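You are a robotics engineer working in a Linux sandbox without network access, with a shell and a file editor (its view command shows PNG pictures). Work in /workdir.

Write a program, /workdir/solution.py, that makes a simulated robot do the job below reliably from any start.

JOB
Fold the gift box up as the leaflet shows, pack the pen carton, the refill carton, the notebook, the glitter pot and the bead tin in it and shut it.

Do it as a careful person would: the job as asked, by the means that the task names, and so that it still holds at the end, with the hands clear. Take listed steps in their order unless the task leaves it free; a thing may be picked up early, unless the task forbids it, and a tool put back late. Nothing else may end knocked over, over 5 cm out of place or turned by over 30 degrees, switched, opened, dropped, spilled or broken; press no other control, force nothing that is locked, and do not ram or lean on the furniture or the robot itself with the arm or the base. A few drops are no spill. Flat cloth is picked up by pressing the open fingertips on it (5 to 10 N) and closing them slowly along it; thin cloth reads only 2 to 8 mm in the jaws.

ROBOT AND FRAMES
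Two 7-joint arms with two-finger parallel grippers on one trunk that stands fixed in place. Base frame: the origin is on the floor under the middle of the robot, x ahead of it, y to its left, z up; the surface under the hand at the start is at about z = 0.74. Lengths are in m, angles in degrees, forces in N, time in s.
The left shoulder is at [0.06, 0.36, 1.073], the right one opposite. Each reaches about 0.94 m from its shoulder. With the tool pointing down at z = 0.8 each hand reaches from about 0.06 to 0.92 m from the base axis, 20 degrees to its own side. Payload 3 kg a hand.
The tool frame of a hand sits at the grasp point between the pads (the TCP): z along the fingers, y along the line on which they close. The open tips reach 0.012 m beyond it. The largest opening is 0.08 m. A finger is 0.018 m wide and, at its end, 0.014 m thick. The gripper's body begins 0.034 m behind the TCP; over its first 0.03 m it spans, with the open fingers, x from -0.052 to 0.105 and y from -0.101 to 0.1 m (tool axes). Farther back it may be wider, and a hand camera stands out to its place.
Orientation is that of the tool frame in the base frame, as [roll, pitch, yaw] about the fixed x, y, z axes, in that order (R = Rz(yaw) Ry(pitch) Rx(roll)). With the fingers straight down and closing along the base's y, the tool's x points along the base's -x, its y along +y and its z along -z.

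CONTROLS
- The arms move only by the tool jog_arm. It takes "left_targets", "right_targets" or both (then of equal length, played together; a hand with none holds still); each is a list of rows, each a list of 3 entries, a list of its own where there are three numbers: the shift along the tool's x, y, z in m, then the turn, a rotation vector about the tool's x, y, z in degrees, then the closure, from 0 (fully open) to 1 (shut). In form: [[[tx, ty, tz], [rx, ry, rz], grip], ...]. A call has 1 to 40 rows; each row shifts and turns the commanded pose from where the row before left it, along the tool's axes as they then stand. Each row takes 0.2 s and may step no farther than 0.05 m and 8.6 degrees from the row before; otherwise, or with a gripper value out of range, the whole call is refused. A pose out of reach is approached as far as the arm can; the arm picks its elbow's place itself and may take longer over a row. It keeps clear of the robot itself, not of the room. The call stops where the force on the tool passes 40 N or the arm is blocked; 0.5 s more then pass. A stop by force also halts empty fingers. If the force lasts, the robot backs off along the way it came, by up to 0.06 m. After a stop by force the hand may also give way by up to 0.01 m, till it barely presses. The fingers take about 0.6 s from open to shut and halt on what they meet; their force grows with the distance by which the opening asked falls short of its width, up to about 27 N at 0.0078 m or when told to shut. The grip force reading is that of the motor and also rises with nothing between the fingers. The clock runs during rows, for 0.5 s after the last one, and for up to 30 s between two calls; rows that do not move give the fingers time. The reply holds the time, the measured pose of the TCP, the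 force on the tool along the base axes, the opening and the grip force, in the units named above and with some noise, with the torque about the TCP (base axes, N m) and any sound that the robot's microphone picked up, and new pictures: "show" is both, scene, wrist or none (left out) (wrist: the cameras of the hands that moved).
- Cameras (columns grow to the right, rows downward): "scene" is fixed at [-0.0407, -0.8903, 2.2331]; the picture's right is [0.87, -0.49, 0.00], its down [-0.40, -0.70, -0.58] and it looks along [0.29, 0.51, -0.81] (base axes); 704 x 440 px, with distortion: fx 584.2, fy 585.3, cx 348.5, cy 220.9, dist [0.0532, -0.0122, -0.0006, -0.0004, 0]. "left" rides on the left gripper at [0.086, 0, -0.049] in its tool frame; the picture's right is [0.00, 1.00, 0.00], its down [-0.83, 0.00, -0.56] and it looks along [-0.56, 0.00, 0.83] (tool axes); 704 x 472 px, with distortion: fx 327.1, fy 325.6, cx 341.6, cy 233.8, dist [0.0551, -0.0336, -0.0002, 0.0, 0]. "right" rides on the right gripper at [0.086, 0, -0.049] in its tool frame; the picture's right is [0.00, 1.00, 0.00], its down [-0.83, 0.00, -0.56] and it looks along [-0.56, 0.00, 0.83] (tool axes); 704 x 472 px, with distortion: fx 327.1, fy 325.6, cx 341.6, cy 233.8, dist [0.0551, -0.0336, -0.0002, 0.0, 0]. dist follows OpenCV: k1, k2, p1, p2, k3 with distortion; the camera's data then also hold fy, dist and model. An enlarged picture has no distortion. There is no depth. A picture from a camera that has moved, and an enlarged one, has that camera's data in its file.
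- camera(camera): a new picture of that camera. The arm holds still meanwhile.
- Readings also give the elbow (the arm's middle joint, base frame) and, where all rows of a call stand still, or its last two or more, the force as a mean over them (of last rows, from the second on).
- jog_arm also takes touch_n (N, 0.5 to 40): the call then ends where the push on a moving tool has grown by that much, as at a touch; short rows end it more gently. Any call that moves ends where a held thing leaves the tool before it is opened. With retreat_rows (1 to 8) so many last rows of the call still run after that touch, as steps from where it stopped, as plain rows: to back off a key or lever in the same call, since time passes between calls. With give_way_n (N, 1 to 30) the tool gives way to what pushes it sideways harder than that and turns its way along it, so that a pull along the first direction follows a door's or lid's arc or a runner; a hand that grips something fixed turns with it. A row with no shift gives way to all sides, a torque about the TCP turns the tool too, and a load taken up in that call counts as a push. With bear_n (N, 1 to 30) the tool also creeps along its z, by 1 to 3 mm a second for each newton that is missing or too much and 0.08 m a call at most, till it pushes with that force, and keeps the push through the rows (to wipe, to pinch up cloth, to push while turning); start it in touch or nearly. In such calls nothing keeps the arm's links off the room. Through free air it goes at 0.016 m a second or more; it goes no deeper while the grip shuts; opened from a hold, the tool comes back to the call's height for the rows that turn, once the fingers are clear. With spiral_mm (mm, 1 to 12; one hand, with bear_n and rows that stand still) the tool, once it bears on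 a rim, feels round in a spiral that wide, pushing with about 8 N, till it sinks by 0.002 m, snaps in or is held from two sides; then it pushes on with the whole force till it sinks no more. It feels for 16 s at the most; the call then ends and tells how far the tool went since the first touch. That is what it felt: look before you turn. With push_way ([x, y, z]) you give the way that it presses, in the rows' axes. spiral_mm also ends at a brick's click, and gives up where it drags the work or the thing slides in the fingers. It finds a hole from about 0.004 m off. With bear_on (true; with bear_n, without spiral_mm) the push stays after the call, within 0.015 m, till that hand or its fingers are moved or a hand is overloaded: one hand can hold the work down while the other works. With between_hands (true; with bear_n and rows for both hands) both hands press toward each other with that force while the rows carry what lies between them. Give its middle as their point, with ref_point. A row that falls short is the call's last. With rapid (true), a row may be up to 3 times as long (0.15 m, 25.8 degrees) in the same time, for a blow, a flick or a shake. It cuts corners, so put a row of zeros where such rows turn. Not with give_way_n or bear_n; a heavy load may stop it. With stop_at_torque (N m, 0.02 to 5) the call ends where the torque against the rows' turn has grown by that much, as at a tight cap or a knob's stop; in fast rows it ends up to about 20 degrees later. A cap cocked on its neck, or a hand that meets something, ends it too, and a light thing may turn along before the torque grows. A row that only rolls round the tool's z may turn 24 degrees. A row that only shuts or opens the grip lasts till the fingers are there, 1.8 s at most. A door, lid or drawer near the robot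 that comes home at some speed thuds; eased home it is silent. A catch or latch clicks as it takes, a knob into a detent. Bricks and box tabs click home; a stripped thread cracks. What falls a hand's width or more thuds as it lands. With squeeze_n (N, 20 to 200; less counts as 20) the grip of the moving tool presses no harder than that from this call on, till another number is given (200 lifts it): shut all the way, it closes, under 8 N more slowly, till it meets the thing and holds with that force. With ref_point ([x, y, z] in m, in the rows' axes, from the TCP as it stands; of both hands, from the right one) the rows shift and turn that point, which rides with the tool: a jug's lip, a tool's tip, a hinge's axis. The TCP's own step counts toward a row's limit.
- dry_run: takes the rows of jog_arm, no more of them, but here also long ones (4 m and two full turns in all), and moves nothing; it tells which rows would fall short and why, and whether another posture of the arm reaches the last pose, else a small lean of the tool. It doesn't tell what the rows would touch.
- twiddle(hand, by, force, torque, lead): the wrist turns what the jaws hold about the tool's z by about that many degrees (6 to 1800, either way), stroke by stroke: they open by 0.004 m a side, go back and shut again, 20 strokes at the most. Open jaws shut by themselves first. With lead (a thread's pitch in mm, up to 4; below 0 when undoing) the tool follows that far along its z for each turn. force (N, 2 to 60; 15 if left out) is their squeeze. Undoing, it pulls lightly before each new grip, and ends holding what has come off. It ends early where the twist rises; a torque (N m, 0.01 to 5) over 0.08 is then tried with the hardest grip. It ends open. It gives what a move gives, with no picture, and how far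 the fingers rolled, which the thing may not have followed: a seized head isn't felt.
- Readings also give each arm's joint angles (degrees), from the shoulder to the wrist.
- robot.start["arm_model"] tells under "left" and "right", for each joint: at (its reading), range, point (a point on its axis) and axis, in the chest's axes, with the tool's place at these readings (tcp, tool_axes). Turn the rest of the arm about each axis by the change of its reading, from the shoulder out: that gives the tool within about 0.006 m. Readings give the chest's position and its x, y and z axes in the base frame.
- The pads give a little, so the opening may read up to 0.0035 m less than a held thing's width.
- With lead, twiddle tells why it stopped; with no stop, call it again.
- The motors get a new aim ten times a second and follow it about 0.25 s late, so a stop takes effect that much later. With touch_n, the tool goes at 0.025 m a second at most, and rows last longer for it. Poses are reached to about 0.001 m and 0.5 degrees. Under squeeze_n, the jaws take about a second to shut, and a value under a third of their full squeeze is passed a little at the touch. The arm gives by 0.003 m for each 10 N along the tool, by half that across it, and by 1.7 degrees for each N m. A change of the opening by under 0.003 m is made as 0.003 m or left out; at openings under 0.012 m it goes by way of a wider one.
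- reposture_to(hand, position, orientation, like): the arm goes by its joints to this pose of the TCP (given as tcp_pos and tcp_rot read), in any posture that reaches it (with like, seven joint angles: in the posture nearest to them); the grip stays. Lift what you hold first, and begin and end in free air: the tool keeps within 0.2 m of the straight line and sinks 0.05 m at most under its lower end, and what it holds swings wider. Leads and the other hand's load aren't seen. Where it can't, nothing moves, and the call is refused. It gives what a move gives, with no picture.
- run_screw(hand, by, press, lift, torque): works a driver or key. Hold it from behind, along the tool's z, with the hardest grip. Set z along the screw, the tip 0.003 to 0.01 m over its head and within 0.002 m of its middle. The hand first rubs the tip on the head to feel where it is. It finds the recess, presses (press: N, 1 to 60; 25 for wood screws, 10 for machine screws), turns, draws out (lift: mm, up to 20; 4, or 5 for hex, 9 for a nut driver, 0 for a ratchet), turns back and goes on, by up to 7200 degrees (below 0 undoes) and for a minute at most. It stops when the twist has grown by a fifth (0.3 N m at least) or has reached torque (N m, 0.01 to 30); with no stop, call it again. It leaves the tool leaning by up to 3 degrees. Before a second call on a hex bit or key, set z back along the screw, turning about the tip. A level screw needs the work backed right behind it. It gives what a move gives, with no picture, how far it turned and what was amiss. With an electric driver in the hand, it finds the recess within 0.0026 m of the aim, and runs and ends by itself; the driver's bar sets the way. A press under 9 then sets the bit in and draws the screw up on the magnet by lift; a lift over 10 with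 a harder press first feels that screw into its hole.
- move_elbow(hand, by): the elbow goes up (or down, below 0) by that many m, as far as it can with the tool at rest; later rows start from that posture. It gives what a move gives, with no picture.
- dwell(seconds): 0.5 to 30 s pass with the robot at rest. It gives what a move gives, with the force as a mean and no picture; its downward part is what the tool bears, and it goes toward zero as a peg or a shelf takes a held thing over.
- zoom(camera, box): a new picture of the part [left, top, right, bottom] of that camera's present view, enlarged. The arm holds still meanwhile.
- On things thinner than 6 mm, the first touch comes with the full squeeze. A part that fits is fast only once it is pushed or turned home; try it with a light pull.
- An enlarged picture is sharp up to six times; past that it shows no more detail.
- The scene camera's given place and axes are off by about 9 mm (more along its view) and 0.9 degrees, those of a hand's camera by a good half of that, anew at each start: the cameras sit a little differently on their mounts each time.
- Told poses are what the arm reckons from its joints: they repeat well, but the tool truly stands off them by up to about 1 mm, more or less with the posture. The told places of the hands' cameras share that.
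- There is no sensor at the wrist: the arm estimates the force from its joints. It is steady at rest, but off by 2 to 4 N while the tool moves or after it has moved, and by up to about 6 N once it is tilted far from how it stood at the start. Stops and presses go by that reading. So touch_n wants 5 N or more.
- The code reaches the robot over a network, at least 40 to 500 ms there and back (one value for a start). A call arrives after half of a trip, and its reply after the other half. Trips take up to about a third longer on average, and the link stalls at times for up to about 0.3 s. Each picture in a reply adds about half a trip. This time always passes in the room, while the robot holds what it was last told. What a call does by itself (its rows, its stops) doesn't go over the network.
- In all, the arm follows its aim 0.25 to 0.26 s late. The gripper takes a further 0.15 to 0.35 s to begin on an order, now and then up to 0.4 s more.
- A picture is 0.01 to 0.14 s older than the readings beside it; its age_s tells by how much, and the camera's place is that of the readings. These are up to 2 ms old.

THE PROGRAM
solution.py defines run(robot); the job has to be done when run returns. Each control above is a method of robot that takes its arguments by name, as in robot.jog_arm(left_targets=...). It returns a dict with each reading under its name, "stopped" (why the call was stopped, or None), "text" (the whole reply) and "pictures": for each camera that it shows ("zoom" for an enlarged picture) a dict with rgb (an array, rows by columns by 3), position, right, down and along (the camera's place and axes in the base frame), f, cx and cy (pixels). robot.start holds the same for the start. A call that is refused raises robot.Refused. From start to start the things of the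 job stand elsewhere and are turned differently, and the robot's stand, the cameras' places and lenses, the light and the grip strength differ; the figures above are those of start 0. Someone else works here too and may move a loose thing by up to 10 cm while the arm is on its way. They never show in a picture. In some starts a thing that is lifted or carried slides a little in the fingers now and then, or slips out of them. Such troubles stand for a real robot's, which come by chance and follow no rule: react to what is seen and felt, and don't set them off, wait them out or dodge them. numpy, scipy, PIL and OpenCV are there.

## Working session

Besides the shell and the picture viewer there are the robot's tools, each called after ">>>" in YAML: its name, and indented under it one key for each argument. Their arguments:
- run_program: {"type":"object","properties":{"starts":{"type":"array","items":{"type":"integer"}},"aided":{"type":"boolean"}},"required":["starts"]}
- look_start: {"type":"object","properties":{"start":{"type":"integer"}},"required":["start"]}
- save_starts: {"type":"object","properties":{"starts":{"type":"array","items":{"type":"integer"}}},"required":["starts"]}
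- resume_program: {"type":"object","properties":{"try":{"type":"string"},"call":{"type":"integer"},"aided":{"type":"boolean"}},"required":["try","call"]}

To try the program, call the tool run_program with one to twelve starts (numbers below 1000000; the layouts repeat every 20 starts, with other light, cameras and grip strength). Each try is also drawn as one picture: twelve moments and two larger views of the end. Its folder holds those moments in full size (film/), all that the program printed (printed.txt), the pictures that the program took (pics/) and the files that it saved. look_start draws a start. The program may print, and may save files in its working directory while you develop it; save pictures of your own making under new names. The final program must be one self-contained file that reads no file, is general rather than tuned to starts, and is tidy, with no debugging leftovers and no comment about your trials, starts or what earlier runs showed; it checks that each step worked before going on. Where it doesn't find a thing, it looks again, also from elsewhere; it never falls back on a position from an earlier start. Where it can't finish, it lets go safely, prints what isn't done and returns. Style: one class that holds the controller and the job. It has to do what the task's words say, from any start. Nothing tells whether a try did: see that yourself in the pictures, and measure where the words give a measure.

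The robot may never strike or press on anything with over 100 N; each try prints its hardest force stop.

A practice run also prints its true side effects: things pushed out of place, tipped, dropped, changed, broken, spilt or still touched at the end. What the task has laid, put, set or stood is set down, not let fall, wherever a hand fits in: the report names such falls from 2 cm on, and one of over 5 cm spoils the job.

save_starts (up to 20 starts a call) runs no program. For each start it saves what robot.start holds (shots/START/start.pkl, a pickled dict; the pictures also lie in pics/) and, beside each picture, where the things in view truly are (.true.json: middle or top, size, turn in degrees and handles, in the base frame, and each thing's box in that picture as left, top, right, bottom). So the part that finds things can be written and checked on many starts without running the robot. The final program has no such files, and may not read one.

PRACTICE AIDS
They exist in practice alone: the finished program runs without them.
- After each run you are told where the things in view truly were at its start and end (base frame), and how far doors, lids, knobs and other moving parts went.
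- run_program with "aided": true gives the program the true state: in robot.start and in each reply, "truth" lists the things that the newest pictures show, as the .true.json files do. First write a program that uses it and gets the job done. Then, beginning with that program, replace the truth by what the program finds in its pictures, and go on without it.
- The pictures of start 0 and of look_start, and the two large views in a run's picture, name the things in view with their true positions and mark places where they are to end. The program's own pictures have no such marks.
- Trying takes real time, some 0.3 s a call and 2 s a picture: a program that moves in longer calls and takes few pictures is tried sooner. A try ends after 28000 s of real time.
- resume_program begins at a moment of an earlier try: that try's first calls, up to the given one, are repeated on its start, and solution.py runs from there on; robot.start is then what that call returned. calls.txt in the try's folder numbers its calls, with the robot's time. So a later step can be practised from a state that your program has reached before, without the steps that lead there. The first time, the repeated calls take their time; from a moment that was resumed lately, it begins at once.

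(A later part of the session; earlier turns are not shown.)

```bash
cd /workdir; ls; ls dev tmp; cat dev/lib.py
```

```text
dev
pics
runs
shots
solution.py
start0
tmp
dev:
f1.py
f2.py
f3.py
f4.py
f5.py
f6.py
f7.py
g1.py
h1.py
h2.py
kin.py
lib.py
mk.sh
vis.py

tmp:
fit.py
fit2.py
fit3.py
k1.py
lay.py
m.png
mont.py
r.py
run.py
t.py
import json, math, pickle
import numpy as np, cv2
from scipy.spatial.transform import Rotation as Rot
np.set_printoptions(precision=4,suppress=True,linewidth=200)
def rx(a): return Rot.from_euler('x',a,degrees=True).as_matrix()
def ry(a): return Rot.from_euler('y',a,degrees=True).as_matrix()
def rz(a): return Rot.from_euler('z',a,degrees=True).as_matrix()
DOWN=np.diag([-1.,1,-1])
V=lambda *a: np.array(a,float)
MODEL={'left': {'at': [-13.81, -20.45, 0.92, 143.05, 0.55, 57.43, -13.31], 'point': [[0.06, 0.36, 0.0], [0.06, 0.36, 0.0], [-0.0472, 0.3336, 0.2961], [0.0281, 0.3508, 0.3249], [0.3866, 0.434, 0.1875], [0.3866, 0.434, 0.1875], [0.4722, 0.4539, 0.0805]], 'axis': [[0.0, 0.0, -1.0], [-0.2387, 0.9711, 0.0], [0.3393, 0.0834, -0.937], [-0.2241, 0.9746, 0.0056], [-0.8203, -0.1917, 0.5388], [-0.2291, 0.9734, -0.0025], [-0.0001, 0.0025, 1.0]], 'tcp': [0.4722, 0.4537, -0.0195]}, 'right': {'at': [29.17, 20.05, 4.71, 99.95, -1.87, 60.09, 34.54], 'point': [[0.06, -0.36, 0.0], [0.06, -0.36, 0.0], [0.1546, -0.3072, 0.2968], [0.2187, -0.2636, 0.2686], [0.5283, -0.0538, 0.1485], [0.5283, -0.0538, 0.1485], [0.6008, -0.004, 0.0415]], 'axis': [[0.0, 0.0, 1.0], [-0.4875, 0.8731, 0.0], [0.2994, 0.1672, 0.9394], [-0.5532, 0.8326, 0.0282], [0.714, 0.4913, -0.4989], [-0.567, 0.8237, -0.0002], [-0.0002, -0.0003, -1.0]], 'tcp': [0.6008, -0.004, -0.0585]}}
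class Quit(Exception): pass
class Dev:
    def __init__(s,robot,frame=None):
        s.r=robot; s.last=robot.start; s.cmd={}; s.grip={}; s.T={}; s.n=0
        for h in('left','right'):
            s.cmd[h]=s.meas(h); s.grip[h]=float(np.clip(1-robot.start[h+'_width']/0.08,0,1))
            if s.grip[h]<0.01: s.grip[h]=0.
            if s.grip[h]>0.98: s.grip[h]=1.
        s.note(robot.start); s.model=robot.start.get('arm_model') or MODEL
        if frame is not None: s.setframe(*frame)
        elif 'gift box' in s.T: s.truthframe()
    def setframe(s,x,y,yaw): s.o=V(x,y,0.74); s.B=rz(yaw); s.yaw=yaw
    def truthframe(s):
        b=s.T['gift box']; s.setframe(b['centre'][0],b['centre'][1],(b['yaw']+360)%360-180)
    def note(s,r):
        if 'left_tcp_pos' in r and 'right_tcp_pos' in r: s.last=r
        else: s.last={**s.last,**r}
        t=r.get('truth')
        if t:
            s.fresh=[x['name'] for x in t]
            for x in t: s.T[x['name']]=x
        return r
    def meas(s,h):
        return V(*s.last[h+'_tcp_pos']),Rot.from_euler('xyz',s.last[h+'_tcp_rot'],degrees=True).as_matrix()
    def W(s,p): return s.o+s.B@(np.array(p,float)/1000)
    def L(s,p): return 1000*s.B.T@(np.array(p,float)-s.o)
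    def tip(s,h):
        p,R=s.meas(h); return s.L(p+R@V(0,0,0.012))
    def pose(s,p,R,off=(0,0,12)):
        """tool point off (mm) at box point p (mm), R in box axes"""
        Rw=s.B@R; return s.W(p)-Rw@(np.array(off,float)/1000),Rw
    def path(s,h,way,v,w):
        p,R=s.cmd[h]; g=s.grip[h]; out=[]
        for q in way:
            p2,R2=q[0],q[1]; g2=q[2] if len(q)>2 and q[2] is not None else g
            rv=Rot.from_matrix(R.T@R2).as_rotvec()
            n=max(1,math.ceil(np.linalg.norm(p2-p)/(v*0.2)-1e-6),math.ceil(np.degrees(np.linalg.norm(rv))/(w*0.2)-1e-6))
            for k in range(1,n+1): out.append((p+(p2-p)*k/n,R@Rot.from_rotvec(rv*k/n).as_matrix(),g2))
            p,R,g=p2,R2,g2
        return out
    def move(s,left=None,right=None,v=0.2,w=40,quiet=True,**o):
        P={h:s.path(h,way,v,w) for h,way in(('left',left),('right',right)) if way}
        n=max(len(p) for p in P.values())
        for h in P: P[h]+= [P[h][-1]]*(n-len(P[h]))
        for i in range(0,n,40):
            a={}
            for h in P:
                p,R=s.cmd[h]; rows=[]
                for p2,R2,g in P[h][i:i+40]:
                    rows.append([(R.T@(p2-p)).tolist(),Rot.from_matrix(R.T@R2).as_rotvec(degrees=True).tolist(),float(g)]); p,R=p2,R2
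                a[h+'_targets']=rows; s.cmd[h]=(p,R); s.grip[h]=g
            r=s.note(s.r.jog_arm(**a,**o)); s.n+=1
            if not quiet: print(r['text'])
            if r['stopped']:
                print('  call',s.n,r['stopped'].replace('the force on the tool passed its limit','')[:70].split('(the read')[0])
                for h in P: s.cmd[h]=s.meas(h)
                return r
            for h in P:
                e=np.linalg.norm(s.meas(h)[0]-s.cmd[h][0])
                if e>0.032: print([l for l in r['text'].split('\n') if not l.startswith(('left_','right_','chest','time_s','truth'))],f'call {s.n} {h} off by {e:.3f} q {s.last[h+"_joint angles"]}'); raise Quit
        return r
    def state(s,tag=''):
        print(tag,'n',s.n,'t',s.last['time_s'],' '.join(f"{h[0]} tip {s.tip(h).round(1)} F {(s.B.T@V(*s.last[h+'_wrist_force'])).round(1)} w {s.last[h+'_width']}" for h in('left','right')))
    def angles(s,tag=''):
        b=s.T['gift box']
        print(tag,'n',s.n,'box',s.L(b['centre']).round(0),round((b['yaw']-s.yaw+360)%360-180,1),'tilt',b['tilt'],{n[9:]:s.T[n]['now'] for n in s.fresh if 'now' in s.T[n] and abs(s.T[n]['now'])>0.5})
    def cam(s,c):
        s.n+=1; return s.note(s.r.camera(camera=c))['pictures'][c]
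    def zoomat(s,c,pw,half):
        k=s.camd(c); d=pw-V(*k['position']); z=d@V(*k['along'])
        u=k['cx']+k['f']*(d@V(*k['right']))/z; vv=k['cy']+k['f']*(d@V(*k['down']))/z; r=k['f']*half/z
        H,W=k['rgb'].shape[:2]; a=H/W
        s.n+=1
        return s.note(s.r.zoom(camera=c,box=[max(0,u-r),max(0,vv-r*a),min(W,u+r),min(H,vv+r*a)]))['pictures']['zoom']
    def camd(s,c):
        if c=='scene':
            if not hasattr(s,'sc'): s.sc=s.r.start.get('pictures',{}).get('scene') or s.cam('scene')
            return s.sc
        p,R=s.meas(c)
        return dict(position=p+R@V(.086,0,-.049),right=R@V(0,1,0),down=R@V(-.827,0,-.562),along=R@V(-.562,0,.827),f=327,cx=342,cy=234,rgb=np.zeros((472,704)))
    def snap(s,tag='',p=(0,0,20),half=0.25,c='scene'):
        s.zoomat(c,s.W(p),half); s.angles(tag)
def run(robot):
    try: main(robot)
    except Quit: pass
```

```bash
cd /workdir; cat dev/h1.py; cat dev/h2.py; cat dev/mk.sh
```

```text
Z=V(0,0,1); SH={'left':V(.06,.36,0),'right':V(.06,-.36,0)}; SG={'left':1,'right':-1}; OTHER={'left':'right','right':'left'}
def U(a): return V(np.cos(np.radians(a)),np.sin(np.radians(a)))
def N(a): return U(a+90)
def edge(L,th): return V(0,1.45)+L*U(th)-1.45*N(th)
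def ang(d,name): return d.T.get('gift box '+name,{'now':0})['now']
def turn(v): return Rot.from_rotvec(v,degrees=True).as_matrix()
def tool(cam,top=(0,0)):
    """camera toward cam; top of the hand leaning by |top| degrees toward top"""
    x=V(cam[0],cam[1],0)/np.hypot(*cam); return turn(V(-top[1],top[0],0))@np.stack([x,np.cross(-Z,x),-Z],1)
def jac(d,h):
    m=d.model[h]; q=d.last[h+'_joint angles']; P=np.array(m['point']); A=np.array(m['axis']); t=np.array(m['tcp'])
    for i in range(7):
        R=Rot.from_rotvec(A[i]*np.radians(q[i]-m['at'][i])).as_matrix()
        P[i+1:]=(P[i+1:]-P[i])@R.T+P[i]; A[i+1:]=A[i+1:]@R.T; t=R@(t-P[i])+P[i]
    return np.vstack([np.cross(A,t-P).T,A.T])
def load(d,h,pose,F,at):
    p,R=pose[:2]; F=d.B@V(*F); W=np.r_[F,np.cross(d.W(at)-p,F)]; J=jac(d,h)
    e=J@(V(.5,.5,.5,.5,1.4,1.4,1.4)/1000*(J.T@W)); e[:3]+=R@(V(.145,.145,.29)/1000*(R.T@F)); e[3:]+=np.radians(1.7)*W[3:]
    return (p+e[:3],Rot.from_rotvec(e[3:]).as_matrix()@R)+tuple(pose[2:])
def place(d,h,at,R,off=(0,0,12),w=None,F=None):
    P=d.pose(at,R,off)+(None if w is None else float(np.clip(1-w/80,0,1)),)
    return P if F is None else load(d,h,P,F,at)
def split(h,p,R):
    a=np.cross(Z,-R[:,2]); s=np.linalg.norm(a); tilt=a/max(s,1e-9)*np.degrees(np.arctan2(s,-R[2,2])); x=turn(-tilt)@R[:,0]
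    az=np.degrees(np.arctan2(*(p-SH[h])[1::-1])); q7=(SG[h]*(np.degrees(np.arctan2(x[1],x[0]))-az-180)+225)%360-225
    return tilt,az+180+SG[h]*q7
def travel(d,h,P,z=0.835,v=0.25):
    """up, across and down to P, turning the wrist the way that its range allows"""
    p0,R0=d.cmd[h]; p1,R1=P[:2]; t0,y0=split(h,p0,R0); t1,y1=split(h,p1,R1); way=[]
    a=V(p0[0],p0[1],max(p0[2],z)); b=V(p1[0],p1[1],max(p1[2],z))
    if a[2]>p0[2]+1e-4: way.append((a,R0))
    n=int(max(np.linalg.norm(b-a)/0.045,np.hypot(y1-y0,np.linalg.norm(t1-t0))/8))+1
    for k in np.arange(1,n+1)/n: way.append((a+(b-a)*k,turn(t0+(t1-t0)*k)@tool(U(y0+(y1-y0)*k)),P[2]))
    return d.move(**{h:way+[P]},v=v,w=42)
def park(d,h):
    travel(d,h,(V(0.40,0.36,0.98) if h=='left' else V(0.40,-0.50,0.98),tool(U(180)),None))
def force(d,h,F0=0): return d.B.T@V(*d.last[h+'_wrist_force'])-F0
def hold(d,h,p,cam,top=(0,0),w=80,F=31,z=0.835):
    R=tool(cam,top); low=R.T@-Z; off=V(9*np.sign(round(low[0],3)),(w/2+14)*np.sign(round(low[1],3)),12)
    P=lambda z,F=None:place(d,h,V(p[0],p[1],z),R,off,w,F)
    travel(d,h,P(12),z=z); F0=force(d,h)
    d.move(**{h:[P(3.2),P(3.2,(0,0,-F*0.8))]},v=0.02); f=force(d,h,F0)[2]
    d.move(**{h:[P(3.2,(0,0,-(F*1.8-f)))]},v=0.02); print(' hold %.0f'%f,force(d,h,F0).round(),end='')
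    d.held=(h,P)
def unhold(d,z=150):
    h,P=d.held; d.move(**{h:[P(6)]},v=0.03); d.move(**{h:[P(z)]})
class Pad:
    def __init__(s,d,h,p,u,cam):
        s.d,s.h=d,h; s.p=V(p[0],p[1],0); s.u=V(u[0],u[1],0); s.cam=cam; s.s=np.sign(tool(cam)[:,1]@s.u); s.c=tool(cam)[:,0]
    def __call__(s,uz,F=None,w=80,lean=0,y=None,x=0,pitch=0,yaw=0):
        """pad corner x (toward the camera) at uz; pitch lowers the camera side, yaw brings the camera side inward"""
        at=s.p+s.u*uz[0]+Z*uz[1]+s.c*x
        R=turn(np.cross(s.u,s.c)*yaw)@turn(np.cross(Z,s.c)*pitch)@tool(s.cam,s.u[:2]*lean)
        return place(s.d,s.h,at,R,(x,s.s*(w/2 if y is None else y),12),w,None if F is None else s.u*F[0]+Z*F[1])
    def uz(s,y,x=0):
        p,R=s.d.meas(s.h); q=s.d.L(p+R@V(x,s.s*y,12)/1000)-s.p; return V(q@s.u,q[2])
    def f(s,F0): F=force(s.d,s.h,F0); return V(F@s.u,F[2]).round(1)
def lift(d,A,L,push=9,th1=36,name=None,dbg=False):
    h=A.h; w=80; k=dict(w=w,lean=2.1,x=-8.5,yaw=-5); F0=0; PM=16
    def mv(way,tag=None,**o):
        r=d.move(**{h:way},**o,**({'show':'scene'} if tag and dbg else {}))
        if tag and dbg: print(' |',tag,A.uz(40,-8.5).round(1),A.uz(40,8.5)[1].round(1),A.f(F0),ang(d,name),end='')
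    travel(d,h,A((L+3,8),**k)); F0=force(d,h)
    mv([A((L+3,0.6),**k),A((L+3,0.4),(0,-5),**k)],v=0.015); z0=A.uz(w/2,-8.5)[1]; dz=z0-0.1
    mv([A((L+3,dz),(0,-1),**k),A((L,dz),(0,-1),**k),A((L,dz),(-push*.7,-2),**k)],v=0.01); u,z=A.uz(w/2,-8.5); f=A.f(F0)[0]
    L2=u+0.04*f; print(' z0 %.1f z %.1f u %.1f f %.1f'%(z0,z,u-L,f),end='')
    way=[A((L2,dz),(-push,-1),**k)]
    for p in np.arange(2,PM+1,2): rise=17*np.sin(np.radians(p))+0.4; way.append(A((L2-rise**2/2/L,dz+rise),(-push,rise/6),**k,pitch=p))
    mv(way,'pitch',v=0.02,w=12)
    E=V(L2-0.3,dz+rise); F=(-push,0.8); th=np.degrees(rise/L); drop=rise-dz-0.4
    k.update(pitch=PM,yaw=0); way=[A(E,F,**k)]; E=V(E[0],dz+0.4); k.update(x=8.5,yaw=5)
    mv(way+[A(E,F,**k)],'yaw',w=20)
    way=[A(edge(L2,t)-V(0,drop),(-push*0.85,min(t/8,2.5)),**k) for t in np.arange(430/L,th1+1,3)]
    mv(way,'top',v=0.03)
    th=0.6*(th1-14); mv([A(edge(L2,t)-V(0,drop),(-push*(t-th)/(th1-th),0),**k) for t in np.linspace(th1,th,5)[1:]]+[A(edge(L2+5,th),**k),A((L2+5,40),**k)],v=0.05,show='scene')
    b=d.T['gift box']; print(' rest',ang(d,name),d.L(b['centre']).round()[:2],np.round(d.last[h+'_joint angles']))
def sweep(d,A0,L,th0,th1,name=None):
    A=lambda *a,**k:A0(*a,pitch=16,**k); A.h=A0.h; A.f=A0.f
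    h=A.h; mv=lambda way,**o:d.move(**{h:way},**o); E=edge(L,th0); z0=max(6.2,E[1]-9); gap=E[1]-z0
    travel(d,h,A((E[0]+4,z0)),z=0.78); F0=force(d,h); way=[]
    M=lambda th:(min(0.012*(th-th0),0.19)+0.016*max(0,th-134))*1000
    for th in np.arange(th0,88,5):
        E=edge(L,th); T=M(th)/L; H=T/(U(th)[1]+0.35*U(th)[0]); way.append(A((E[0],min(E[1]-gap,L-10)),(-H,0.35*H*(th<65))))
    for th in np.r_[np.arange(92,134,7),np.linspace(134,th1,6)]: way.append(A(edge(L-10,th),M(th)/(L-10)*N(th),x=8.5))
    mv(way,v=0.05,show='wrist'); print(' top',ang(d,name),A.f(F0),[ang(d,name[:-4]+e+' ear') for e in('front','back')],end=''); d.note(d.r.dwell(seconds=5)); d.n+=1
    r=0.6*(th1-14); E=edge(L,min(r,88))
    mv([A(edge(L-10,th),x=8.5) for th in np.arange(th1-10,90,-10)]+[A((E[0]+5,L-10)),A((E[0]+5,62))],v=0.1,show='both')
    b=d.T['gift box']; print(' rest',ang(d,name),d.L(b['centre']).round()[:2],round((b['yaw']-d.yaw+360)%360-180))
def frame(d): d.cam('scene'); d.truthframe()
def rest(d,h,y=190): travel(d,h,place(d,h,(0,SG[h]*y,110),tool((0,SG[h]),(0,10*SG[h]))))
def side(d,sx,push=11,dbg=False):
    name='left side' if sx>0 else 'right side'; print(name,end=''); h='right' if sx>0 else 'left'; o=OTHER[h]
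    frame(d); hold(d,o,(22*sx,68*SG[o]),(0,SG[o]),(0,19*SG[o]))
    for k in range(5):
        A=Pad(d,h,(91.5*sx,66*SG[h]),(sx,0),(0,SG[h]))
        if ang(d,name)>6: break
        lift(d,A,47.5,push,name=name,dbg=dbg); d.truthframe()
    else: raise Quit
    d.move(**{h:[A((55,40),pitch=16)]})
    unhold(d,12); hold(d,o,(-16*sx,66*SG[o]),(0,SG[o]),z=0.765)
    sweep(d,A,47.5,ang(d,name),148,name); rest(d,h); unhold(d,70); rest(d,o)
def ear(d,h,sx,sy,psi1=160):
    nm=('left ' if sx>0 else 'right ')+('front' if sy>0 else 'back')+' ear'; sd='left side' if sx>0 else 'right side'
    sg=np.radians(86); er=V(sx*np.cos(sg),0,np.sin(sg)); n=V(-sx*np.sin(sg),0,np.cos(sg)); Y=V(0,sy,0)
    h0=V(91.5*sx,93.3*sy,1.45); zt=15; w=50; pts=[]; R=tool((0,sy),(0,12*sy)); s=np.sign(R[0,1]*sx)
    C=[R@V(a*9,s*(w/2+b),-z)+V(0,0,zt) for a in(-1,1) for b,z in((0,0),(0,16),(14,0),(22,32))]
    for psi in np.radians(np.r_[-36,np.arange(-24,psi1,12),psi1]):
        e=np.cos(psi)*Y+np.sin(psi)*n; m=np.sin(psi)*Y-np.cos(psi)*n
        mid=h0+20*er+38*e; mh=V(m[0],m[1],0)/np.linalg.norm(m[:2])
        c=V(mid[0]-sx*(w/2+7),mid[1],0); c+=mh*(1.45-min((c+k-h0)@m for k in C))/(mh@m); pts.append(c+V(0,0,zt))
    P=lambda p,z=0:place(d,h,p+V(0,0,z),R,w=w)
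    travel(d,h,P(pts[0]),z=0.815); F0=force(d,h); log=[]
    for a,b in((1,7),(7,12),(12,99)):
        d.move(**{h:[P(p) for p in pts[a:b]]},v=0.08,show='wrist'); log.append((ang(d,nm),ang(d,sd),force(d,h,F0).round().tolist()))
    d.move(**{h:[P(p) for p in pts[-2:7:-1]]+[P(pts[8],48)]},v=0.12,show='wrist')
    print(nm,log,'->',ang(d,nm))
def ears(d):
    for sy,h in((-1,'right'),(1,'left')):
        o=OTHER[h]; frame(d); hold(d,o,(0,70*SG[o]),(0,SG[o]),F=18)
        for sx in(-1,1): ear(d,h,sx,sy)
        if sy>0:
            for sx in(-1,1): seat(d,h,sx)
        rest(d,h); unhold(d,70); rest(d,o)
def seat(d,h,sx):
    name='left side' if sx>0 else 'right side'; A=Pad(d,h,(91.5*sx,66*SG[h]),(sx,0),(0,SG[h])); P=lambda u,z=36,F=None:A((u,z),F,pitch=10); a=ang(d,name)
    travel(d,h,P(24),z=0.815); F0=force(d,h); d.move(**{h:[P(1.5,F=(-3,0))]},v=0.05,show='wrist'); print(name,a,ang(d,name),A.f(F0),end=' ')
    d.move(**{h:[P(24),P(24,62)]},v=0.06,show='wrist'); print(ang(d,name))
FW=('front wall','wall top','inner wall','right side','left side','right front ear','left front ear')
def fw(d): return [ang(d,n) if 'gift box '+n in d.fresh else None for n in FW]
def snd(r): return [l for l in r['text'].split('\n') if not l.startswith(('left_','right_','chest','time_s','truth','pictures')) and ('sound' in l or 'click' in l or 'hear' in l)]
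def chain(t1,rho,r,n=-1.45):
    """point on the outer face of the inner wall, r from its crease"""
    return V(0,1.45)+48.2*U(t1)+6.5*U(t1+rho*0.55)+r*U(t1+rho)+n*N(t1+rho)
def roll(d,h,cam,th0,dbg=True):
    A=Pad(d,h,(0,96.5),(0,1),cam); w=48; F0=0
    C=lambda uz,F=None:A(uz,F,w=w,y=-(w/2+14))
    def mv(way,tag,**o):
        r=d.move(**{h:way},show='wrist' if dbg else 'none',**o)
        print(' |',tag,fw(d),A.uz(0).round(1),A.f(F0),d.last[h+'_width'],snd(r))
        if r['stopped']: raise Quit
    E=chain(th0,0,45.3); travel(d,h,C((E[0]+9,E[1]-12)),z=0.80); F0=force(d,h)
    up=[C(chain(t,(t-th0)/5,45.3)+V(3,-12)) for t in np.arange(th0,56,6)]+[C(chain(*q),(-2,0)) for q in((62,14,32),(70,14,31),(78,14,30),(85,14,30))]
    mv(up,'up',v=0.08); d.note(d.r.dwell(seconds=4)); d.n+=1
    mv([C(chain(t,4,32)) for t in(75,65,55,47)]+[C((85,80))],'free',v=0.08)
    t0=ang(d,'front wall')
    T=lambda uz,lean,F=None:A(uz,F,w=w,y=-(w/2+7),lean=lean)
    mv([T((85,100),20),T(chain(t0,2.6,53,0),28)],'over',v=0.08)
    mv([T(chain(t0,2.6,45.3,0),28),T(chain(t0+2,8,45.3,0),28,-9*U(55))],'on',v=0.02)
    mv([T(chain(t,r,45.3,0),l,-f*U(90-a)) for t,r,l,f,a in((t0+4,13,28,9,34),(60,20,27,8,33),(65,30,23,7,26),(70,40,19,6,20))],'c',v=0.04)
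    mv([T(chain(t,r,45.3),l,-f*U(90-a)) for t,r,l,f,a in((75,50,14,5,14),(80,60,9,5,9),(84,70,4,5,5),(86,80,0,5,2))],'d',v=0.04)
    B=lambda u,z,w,F=None:A((u,z),F,w=w,y=-w/2)
    mv([B(-38,55,w,(0,-6)),B(-37,49,w,(0,-6)),B(-35.5,43,w,(0,-6))],'e',v=0.04)
    w=40; mv([B(-35,42,48,(0,-6))[:2]+(1-w/80,),B(-34.5,41,44,(0,-6))[:2]+(1-w/80,),B(-34,40,w,(0,-6)),B(-33,32,w,(0,-5))],'f',v=0.04)
    M=lambda u,z,w,F=None:A((u,z),F,w=w,y=0)
    mv([M(-10,26,32),M(-7,18,24)],'g',v=0.04)
    mv([M(-4,14,16)]*3,'h')
    mv([M(-3.25,14,4)]*4,'i')
    mv([M(-3.25,14,30)]*3,'j')
    mv([M(-3.25,70,30)],'k')
#!/bin/bash
cat /workdir/dev/lib.py - > /workdir/solution.py
```

```bash
cd /workdir; cat dev/f7.py; sed -n '/^class Hinge/,/^def /p' runs/039_start8/solution.py | head -60; cat dev/vis.py; ls runs/064_start8 runs/064_start8/pics | head -40; cat runs/064_start8/solution.py | sed -n '/^def main/,$p'
```

```text
def U(a): return V(np.cos(np.radians(a)),np.sin(np.radians(a)))
def N(a): return U(a+90)
def edge(L,th): return V(0,1.45)+L*U(th)-1.45*N(th)
ARM={'left': None,'right': None}
def jac(d,h):
    m=d.model[h]; q=d.last[h+'_joint angles']; P=np.array(m['point']); A=np.array(m['axis']); t=np.array(m['tcp'])
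    for i in range(7):
        R=Rot.from_rotvec(A[i]*np.radians(q[i]-m['at'][i])).as_matrix()
        P[i+1:]=(P[i+1:]-P[i])@R.T+P[i]; A[i+1:]=A[i+1:]@R.T; t=R@(t-P[i])+P[i]
    return np.vstack([np.cross(A,t-P).T,A.T])
def load(d,h,pose,F,at,M=(0,0,0)):
    """pose to ask for so that the hand stands at pose and pushes with F (box axes) at box point at"""
    p,R=pose[:2]; F=d.B@V(*F); W=np.r_[F,np.cross(d.W(at)-p,F)+d.B@V(*M)]; J=jac(d,h)
    e=J@(V(.5,.5,.5,.5,1.4,1.4,1.4)/1000*(J.T@W)); e[:3]+=R@(V(.145,.145,.29)/1000*(R.T@F)); e[3:]+=np.radians(1.7)*W[3:]
    return (p+e[:3],Rot.from_rotvec(e[3:]).as_matrix()@R)+tuple(pose[2:])
def loaded(H,tip,phi,wc,F=(0,0),at=None,M=0,t=0):
    at=tip if at is None else at; Z=V(0,0,1)
    return load(H.d,H.h,H.P(*tip,phi,0,wc,t=t),H.u*F[0]+Z*F[1],H.p+H.u*at[0]+Z*at[1]+H.t*t,-H.t*M)
def foot(ub,phi):
    if phi<5.7: return V(ub,2.9)
    return V(ub-13,2.9)+13*U(phi)+1.3*-N(phi)
def leanmax(w): return min(31,np.degrees(np.arctan2(44.7,88-w/2))-3)
def stroke(L,th0,thmax,span=75):
    E=edge(L,th0); phi=-np.degrees(1.7/span) if E[1]<12 else 0.
    while True:
        ub=(E@U(phi)-span-foot(0,phi)@U(phi))/U(phi)[0]; h=(E-foot(ub,phi))@N(phi)
        if h<=26 or phi>30: break
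        phi+=0.25
    ub=max(ub,-L-2); plan=[]; w=(E-foot(ub,phi))@U(phi)
    for th in np.arange(th0,thmax+0.01,0.25):
        if th<90+phi:
            E=edge(L,th)
            while (E-foot(ub,phi))@N(phi)>h and phi<leanmax(w): phi+=0.05
            if phi>leanmax(w):
                if th-phi<48: break
                phi=leanmax(w)
            w=(E-foot(ub,phi))@U(phi)
        else:
            phi=min(phi+0.1,leanmax(w))
            w=(edge(0,th)-foot(ub,phi))@N(th)/(U(phi)@N(th))
            r=(foot(ub,phi)+w*U(phi)-edge(0,th))@U(th)
            if th>125 and r<0.5*L or w<5 or (edge(L,th)+2.9*N(th)-foot(ub,phi))@U(phi)<0: break
        plan.append((th,phi,w,ub))
    rows=[plan[0]]
    for q in plan[1:]:
        if abs(q[1]-rows[-1][1])>=2.5 or abs(q[2]-rows[-1][2])>=1.0 or q is plan[-1]: rows.append(q)
    return rows
def lever(H,L,th0,thmax=175,dbg=0,hold=0,span=75,fwant=11,verbose=True,press=24,push=4.5):
    d=H.d; mv=lambda way,**o:d.move(**{H.h:way},**o)
    rows=stroke(L,th0,thmax,span); _,ph0,w0,ub=rows[0]; fix=V(0,0,0); log=[]
    low=th0<20
    press,push,dw=(22,4.5,4.6) if th0<5 else (17,3.2,3.6) if low else (13,2,0)
    def st(ub,phi,w,wc,V_,up=0,Hh=0,M=0):
        B=foot(ub,phi)+V(0,up)+fix[:2]; return loaded(H,B+w/2*U(phi),phi+fix[2],wc,(-Hh,-V_),B-(13*U(phi) if phi>5.7 else 0),M)
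    def feel():
        F=d.B.T@V(*d.last[H.h+'_wrist_force'])-F0; w=d.last[H.h+'_width']*1000; A,B=H.uz(w/2),H.uz(-w/2)
        return F@H.u,F[2],w,np.degrees(np.arctan2(A[1]-B[1],A[0]-B[0]))
    def note(t):
        h,v,w,p=feel(); log.append(f"{t} w{w:.1f} f{d.last[H.h+'_finger_force']:.0f} F{h:.0f},{v:.0f} p{p:.1f} a{ang(d,H.name)}")
    wo=min(80,w0+5)
    mv([st(ub,ph0,wo,wo,0,50),st(ub,ph0,wo,wo,0,6)])
    F0=d.B.T@V(*d.last[H.h+'_wrist_force'])
    mv([st(ub,ph0+0.3,wo,wo,0,1),st(ub,ph0+0.3,wo,wo,5)],v=0.015)
    wc=w0-0.7
    mv([st(ub,ph0+0.3,wo,wc,5),st(ub,ph0+0.3,w0+2,wc,5),st(ub,ph0+0.3,w0,wc,5),st(ub,ph0+0.3,w0,wc,5)])
    w=feel()[2]; off=w-w0; fix[0]=H.uz(-w/2)[0]-foot(ub,ph0)[0]
    mv([st(ub,ph0+0.3,w,wc,press,Hh=push)]*2,v=0.015)
    for k in range(3):
        h,v,w,p=feel()
        if abs(v-press)<3 and (abs(p-ph0)<0.15 or not low): break
        fix+=V(0,(v-press)*0.3,(ph0-p)*0.9)
        mv([st(ub,ph0+0.3,w0+off,wc,press,Hh=push)]*2,v=0.005)
    fix[2]+=0.3
    note('press')
    if dw:
        wc-=max(3.1,dw-(feel()[2]-wc-0.2)); mv([st(ub,ph0,w0+off-0.4,wc,press,Hh=push)]*3); log.pop(); note('step')
    off=feel()[2]-w0
    way=[]; nxt=th0+dbg; done=[]
    for i,(th,phi,w,ub) in enumerate(rows):
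        w+=off
        need=np.interp(th-phi,[25,45,90,120],[dw-1.6,1,0,1]) if low else np.interp(th-phi,[25,45,90,120],[2,0,-1,0.5])
        if rows[min(i+1,len(rows)-1)][2]+off-wc<need: wc=max(0,wc-3.1)
        way.append(st(ub,phi,w,wc,press,Hh=push,M=np.interp(th-th0,[0,10],[0,1])*np.interp(th,[100,160],[0.13,-0.1])))
        done.append((th,phi,w,ub,wc,way[-1]))
        if dbg and th>=nxt or i==len(rows)-1:
            r=mv(way+way[-1:],v=0.1,w=20); way=[]; nxt+=dbg
            note(f'[{th:.0f} w{w:.1f}]'); log.append(str(np.round(d.last[H.h+'_joint angles']).astype(int)))
            if r['stopped']: break
    if hold: d.note(d.r.dwell(seconds=hold)); note('held')
    rest=max(0.6*(th-14),th0); k=min(i for i,q in enumerate(done) if q[0]>=min(th,rest+8))
    back=[st(ub,q[1],q[2],q[4],press*0.6,M=0.1) for q in done[k:][::-2]]
    th,phi,w,_,wc,_=done[k]
    mv(back+[st(ub,phi,w,wc,press*0.6),st(ub,phi,w,wc,2)],v=0.1,w=25)
    w2=min(80,w+24)
    mv([st(ub,phi,w,w2,0,1),st(ub,phi,(w+w2)/2,w2,0,2),st(ub,phi,w2,w2,0,3),st(ub+3,phi,w2,w2,0,10)],v=0.1)
    mv([st(ub+14,phi,80,80,0,45),st(ub+14,0,80,80,0,70)])
    d.cam('scene'); print(H.name,th0,'->',ang(d,H.name),d.L(d.T['gift box']['centre']).round()[:2],' | '.join(log) if verbose else '')
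FLAPS={'right side':((-91.5,0),(-1,0),1,47.5),'left side':((91.5,0),(1,0),-1,47.5),
 'right lid wing':((-87,-245),(-1,0),1,39.5),'left lid wing':((87,-245),(1,0),-1,39.5),'lid flap':((0,-327.6),(0,-1),-1,40.1),'inner wall':((0,151.2),(0,1),1,45.3)}
def hinge(d,name,hand='right'):
    d.truthframe(); p,u,c,L=FLAPS[name]; return Hinge(d,hand,p,u,c,name),L
def ang(d,name): return d.T['gift box '+name]['now']
class Hinge:
    """u outward, t along, z up (mm); cam=+1: camera on the +t side (t = z x u)"""
    def __init__(s,d,hand,p,udir,cam,name,z0=0):
        s.d=d; s.h=hand; s.p=V(p[0],p[1],z0); s.u=V(udir[0],udir[1],0); s.t=np.cross(V(0,0,1),s.u); s.name=name
        x=s.t*cam; z=V(0,0,-1); y=np.cross(z,x); s.R0=np.stack([x,y,z],1); s.s=float(np.sign(y@s.u))
    def P(s,u,z,phi,yoff=0,wc=None,t=0,zoff=12):
        """tool point yoff outward of the centre on the tip plane at (u,z); phi>0 leans the top inward"""
        R=Rot.from_rotvec(-s.t*phi,degrees=True).as_matrix()@s.R0
        return s.d.pose(s.p+s.u*u+s.t*t+V(0,0,z),R,(0,s.s*yoff,zoff))+((None if wc is None else float(np.clip(1-wc/80,0,1))),)
    def uz(s,yoff):
        p,R=s.d.meas(s.h); q=s.d.L(p+R@V(0,s.s*yoff,12)/1000)-s.p; return V(q@s.u,q[2])
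    def st(s,tag):
        d=s.d; w=d.last[s.h+'_width']*1000; F=d.B.T@V(*d.last[s.h+'_wrist_force']); b=d.T['gift box']
        print(tag,'n',d.n,'A',s.uz(w/2).round(1),'B',s.uz(-w/2).round(1),'w',round(w,1),'f',d.last[s.h+'_finger_force'],'F',V(F@s.u,F[2]).round(1),'ang',d.T.get('gift box '+s.name,{}).get('now'),'box',d.L(b['centre']).round(0),round((b['yaw']-d.yaw+360)%360-180,1),b['tilt'])
def U(a): return V(np.cos(np.radians(a)),np.sin(np.radians(a)))
import json,numpy as np,cv2
from PIL import Image
def load(f):
    k=json.load(open(f.replace('.png','.json'))); k['rgb']=np.array(Image.open(f).convert('RGB')); return k
def proj(k,P):
    d=np.asarray(P,float)-np.array(k['position']); z=d@np.array(k['along'])
    x=d@np.array(k['right'])/z; y=d@np.array(k['down'])/z
    if k.get('dist'):
        k1,k2,p1,p2,k3=k['dist']; r2=x*x+y*y; f=1+k1*r2+k2*r2*r2+k3*r2**3
        x,y=x*f+2*p1*x*y+p2*(r2+2*x*x),y*f+p1*(r2+2*y*y)+2*p2*x*y
    return np.stack([k['cx']+k['f']*x,k['cy']+k.get('fy',k['f'])*y],-1)
def rect(k,o,yaw,X,Y,z,res):
    """image rows: X increasing downward, cols: Y increasing right"""
    a=np.radians(yaw); xs=np.arange(X[0],X[1],res); ys=np.arange(Y[0],Y[1],res)
    xx,yy=np.meshgrid(xs,ys,indexing='ij')
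    P=np.stack([o[0]+(np.cos(a)*xx-np.sin(a)*yy)/1000,o[1]+(np.sin(a)*xx+np.cos(a)*yy)/1000,np.full_like(xx,z)],-1)
    uv=proj(k,P).astype(np.float32)
    return cv2.remap(k['rgb'],uv[...,0],uv[...,1],cv2.INTER_CUBIC)
def grid(im,X,Y,res,step=20):
    im=im.copy()
    for x in range(int(X[0]),int(X[1]),step):
        r=int((x-X[0])/res); cv2.putText(im,str(x),(0,r+4),0,0.35,(0,0,255))
        for y in range(int(Y[0]),int(Y[1]),step):
            c=int((y-Y[0])/res); cv2.circle(im,(c,r),1,(0,0,255),-1)
    for y in range(int(Y[0]),int(Y[1]),step): cv2.putText(im,str(y),(int((y-Y[0])/res)-12,10),0,0.35,(0,0,255))
    return im
runs/064_start8:
calls.txt
film
film.png
pics
printed.txt
solution.py

runs/064_start8/pics:
186_left.json
186_left.png
187_left.json
187_left.png
188_left.json
188_left.png
189_left.json
189_left.png
190_left.json
190_left.png
191_left.json
191_left.png
192_left.json
192_left.png
193_left.json
193_left.png
195_left.json
195_left.png
196_left.json
196_left.png
def main(robot):
    d=Dev(robot,(0.524,-0.111,-18.2)); h='left'; d.grip[h]=1.; d.cam('left'); d.truthframe(); A=Pad(d,h,(0,96.5),(0,1),(-1,0)); F0=0
    M=lambda u,z,w,F=None:A((u,z),F,w=w,y=0)
    def mv(way,tag,**o):
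        r=d.move(**{h:way},show='wrist',**o)
        print(' |',tag,fw(d)[:3],A.uz(0).round(1),A.f(F0),d.last[h+'_width'],d.last[h+'_finger_force'],snd(r))
    for u,z in((-3,18),(-3,14),(-3,10),(-3,6),(-3,2),(-3,-2)): mv([M(u,z,0)]*2,z,v=0.02)
    mv([M(-3,6,0)]+[M(-3,6,30)]*3,'open'); mv([M(-3,70,30)]*3,'up')
    print(d.last['text'][-300:])
```

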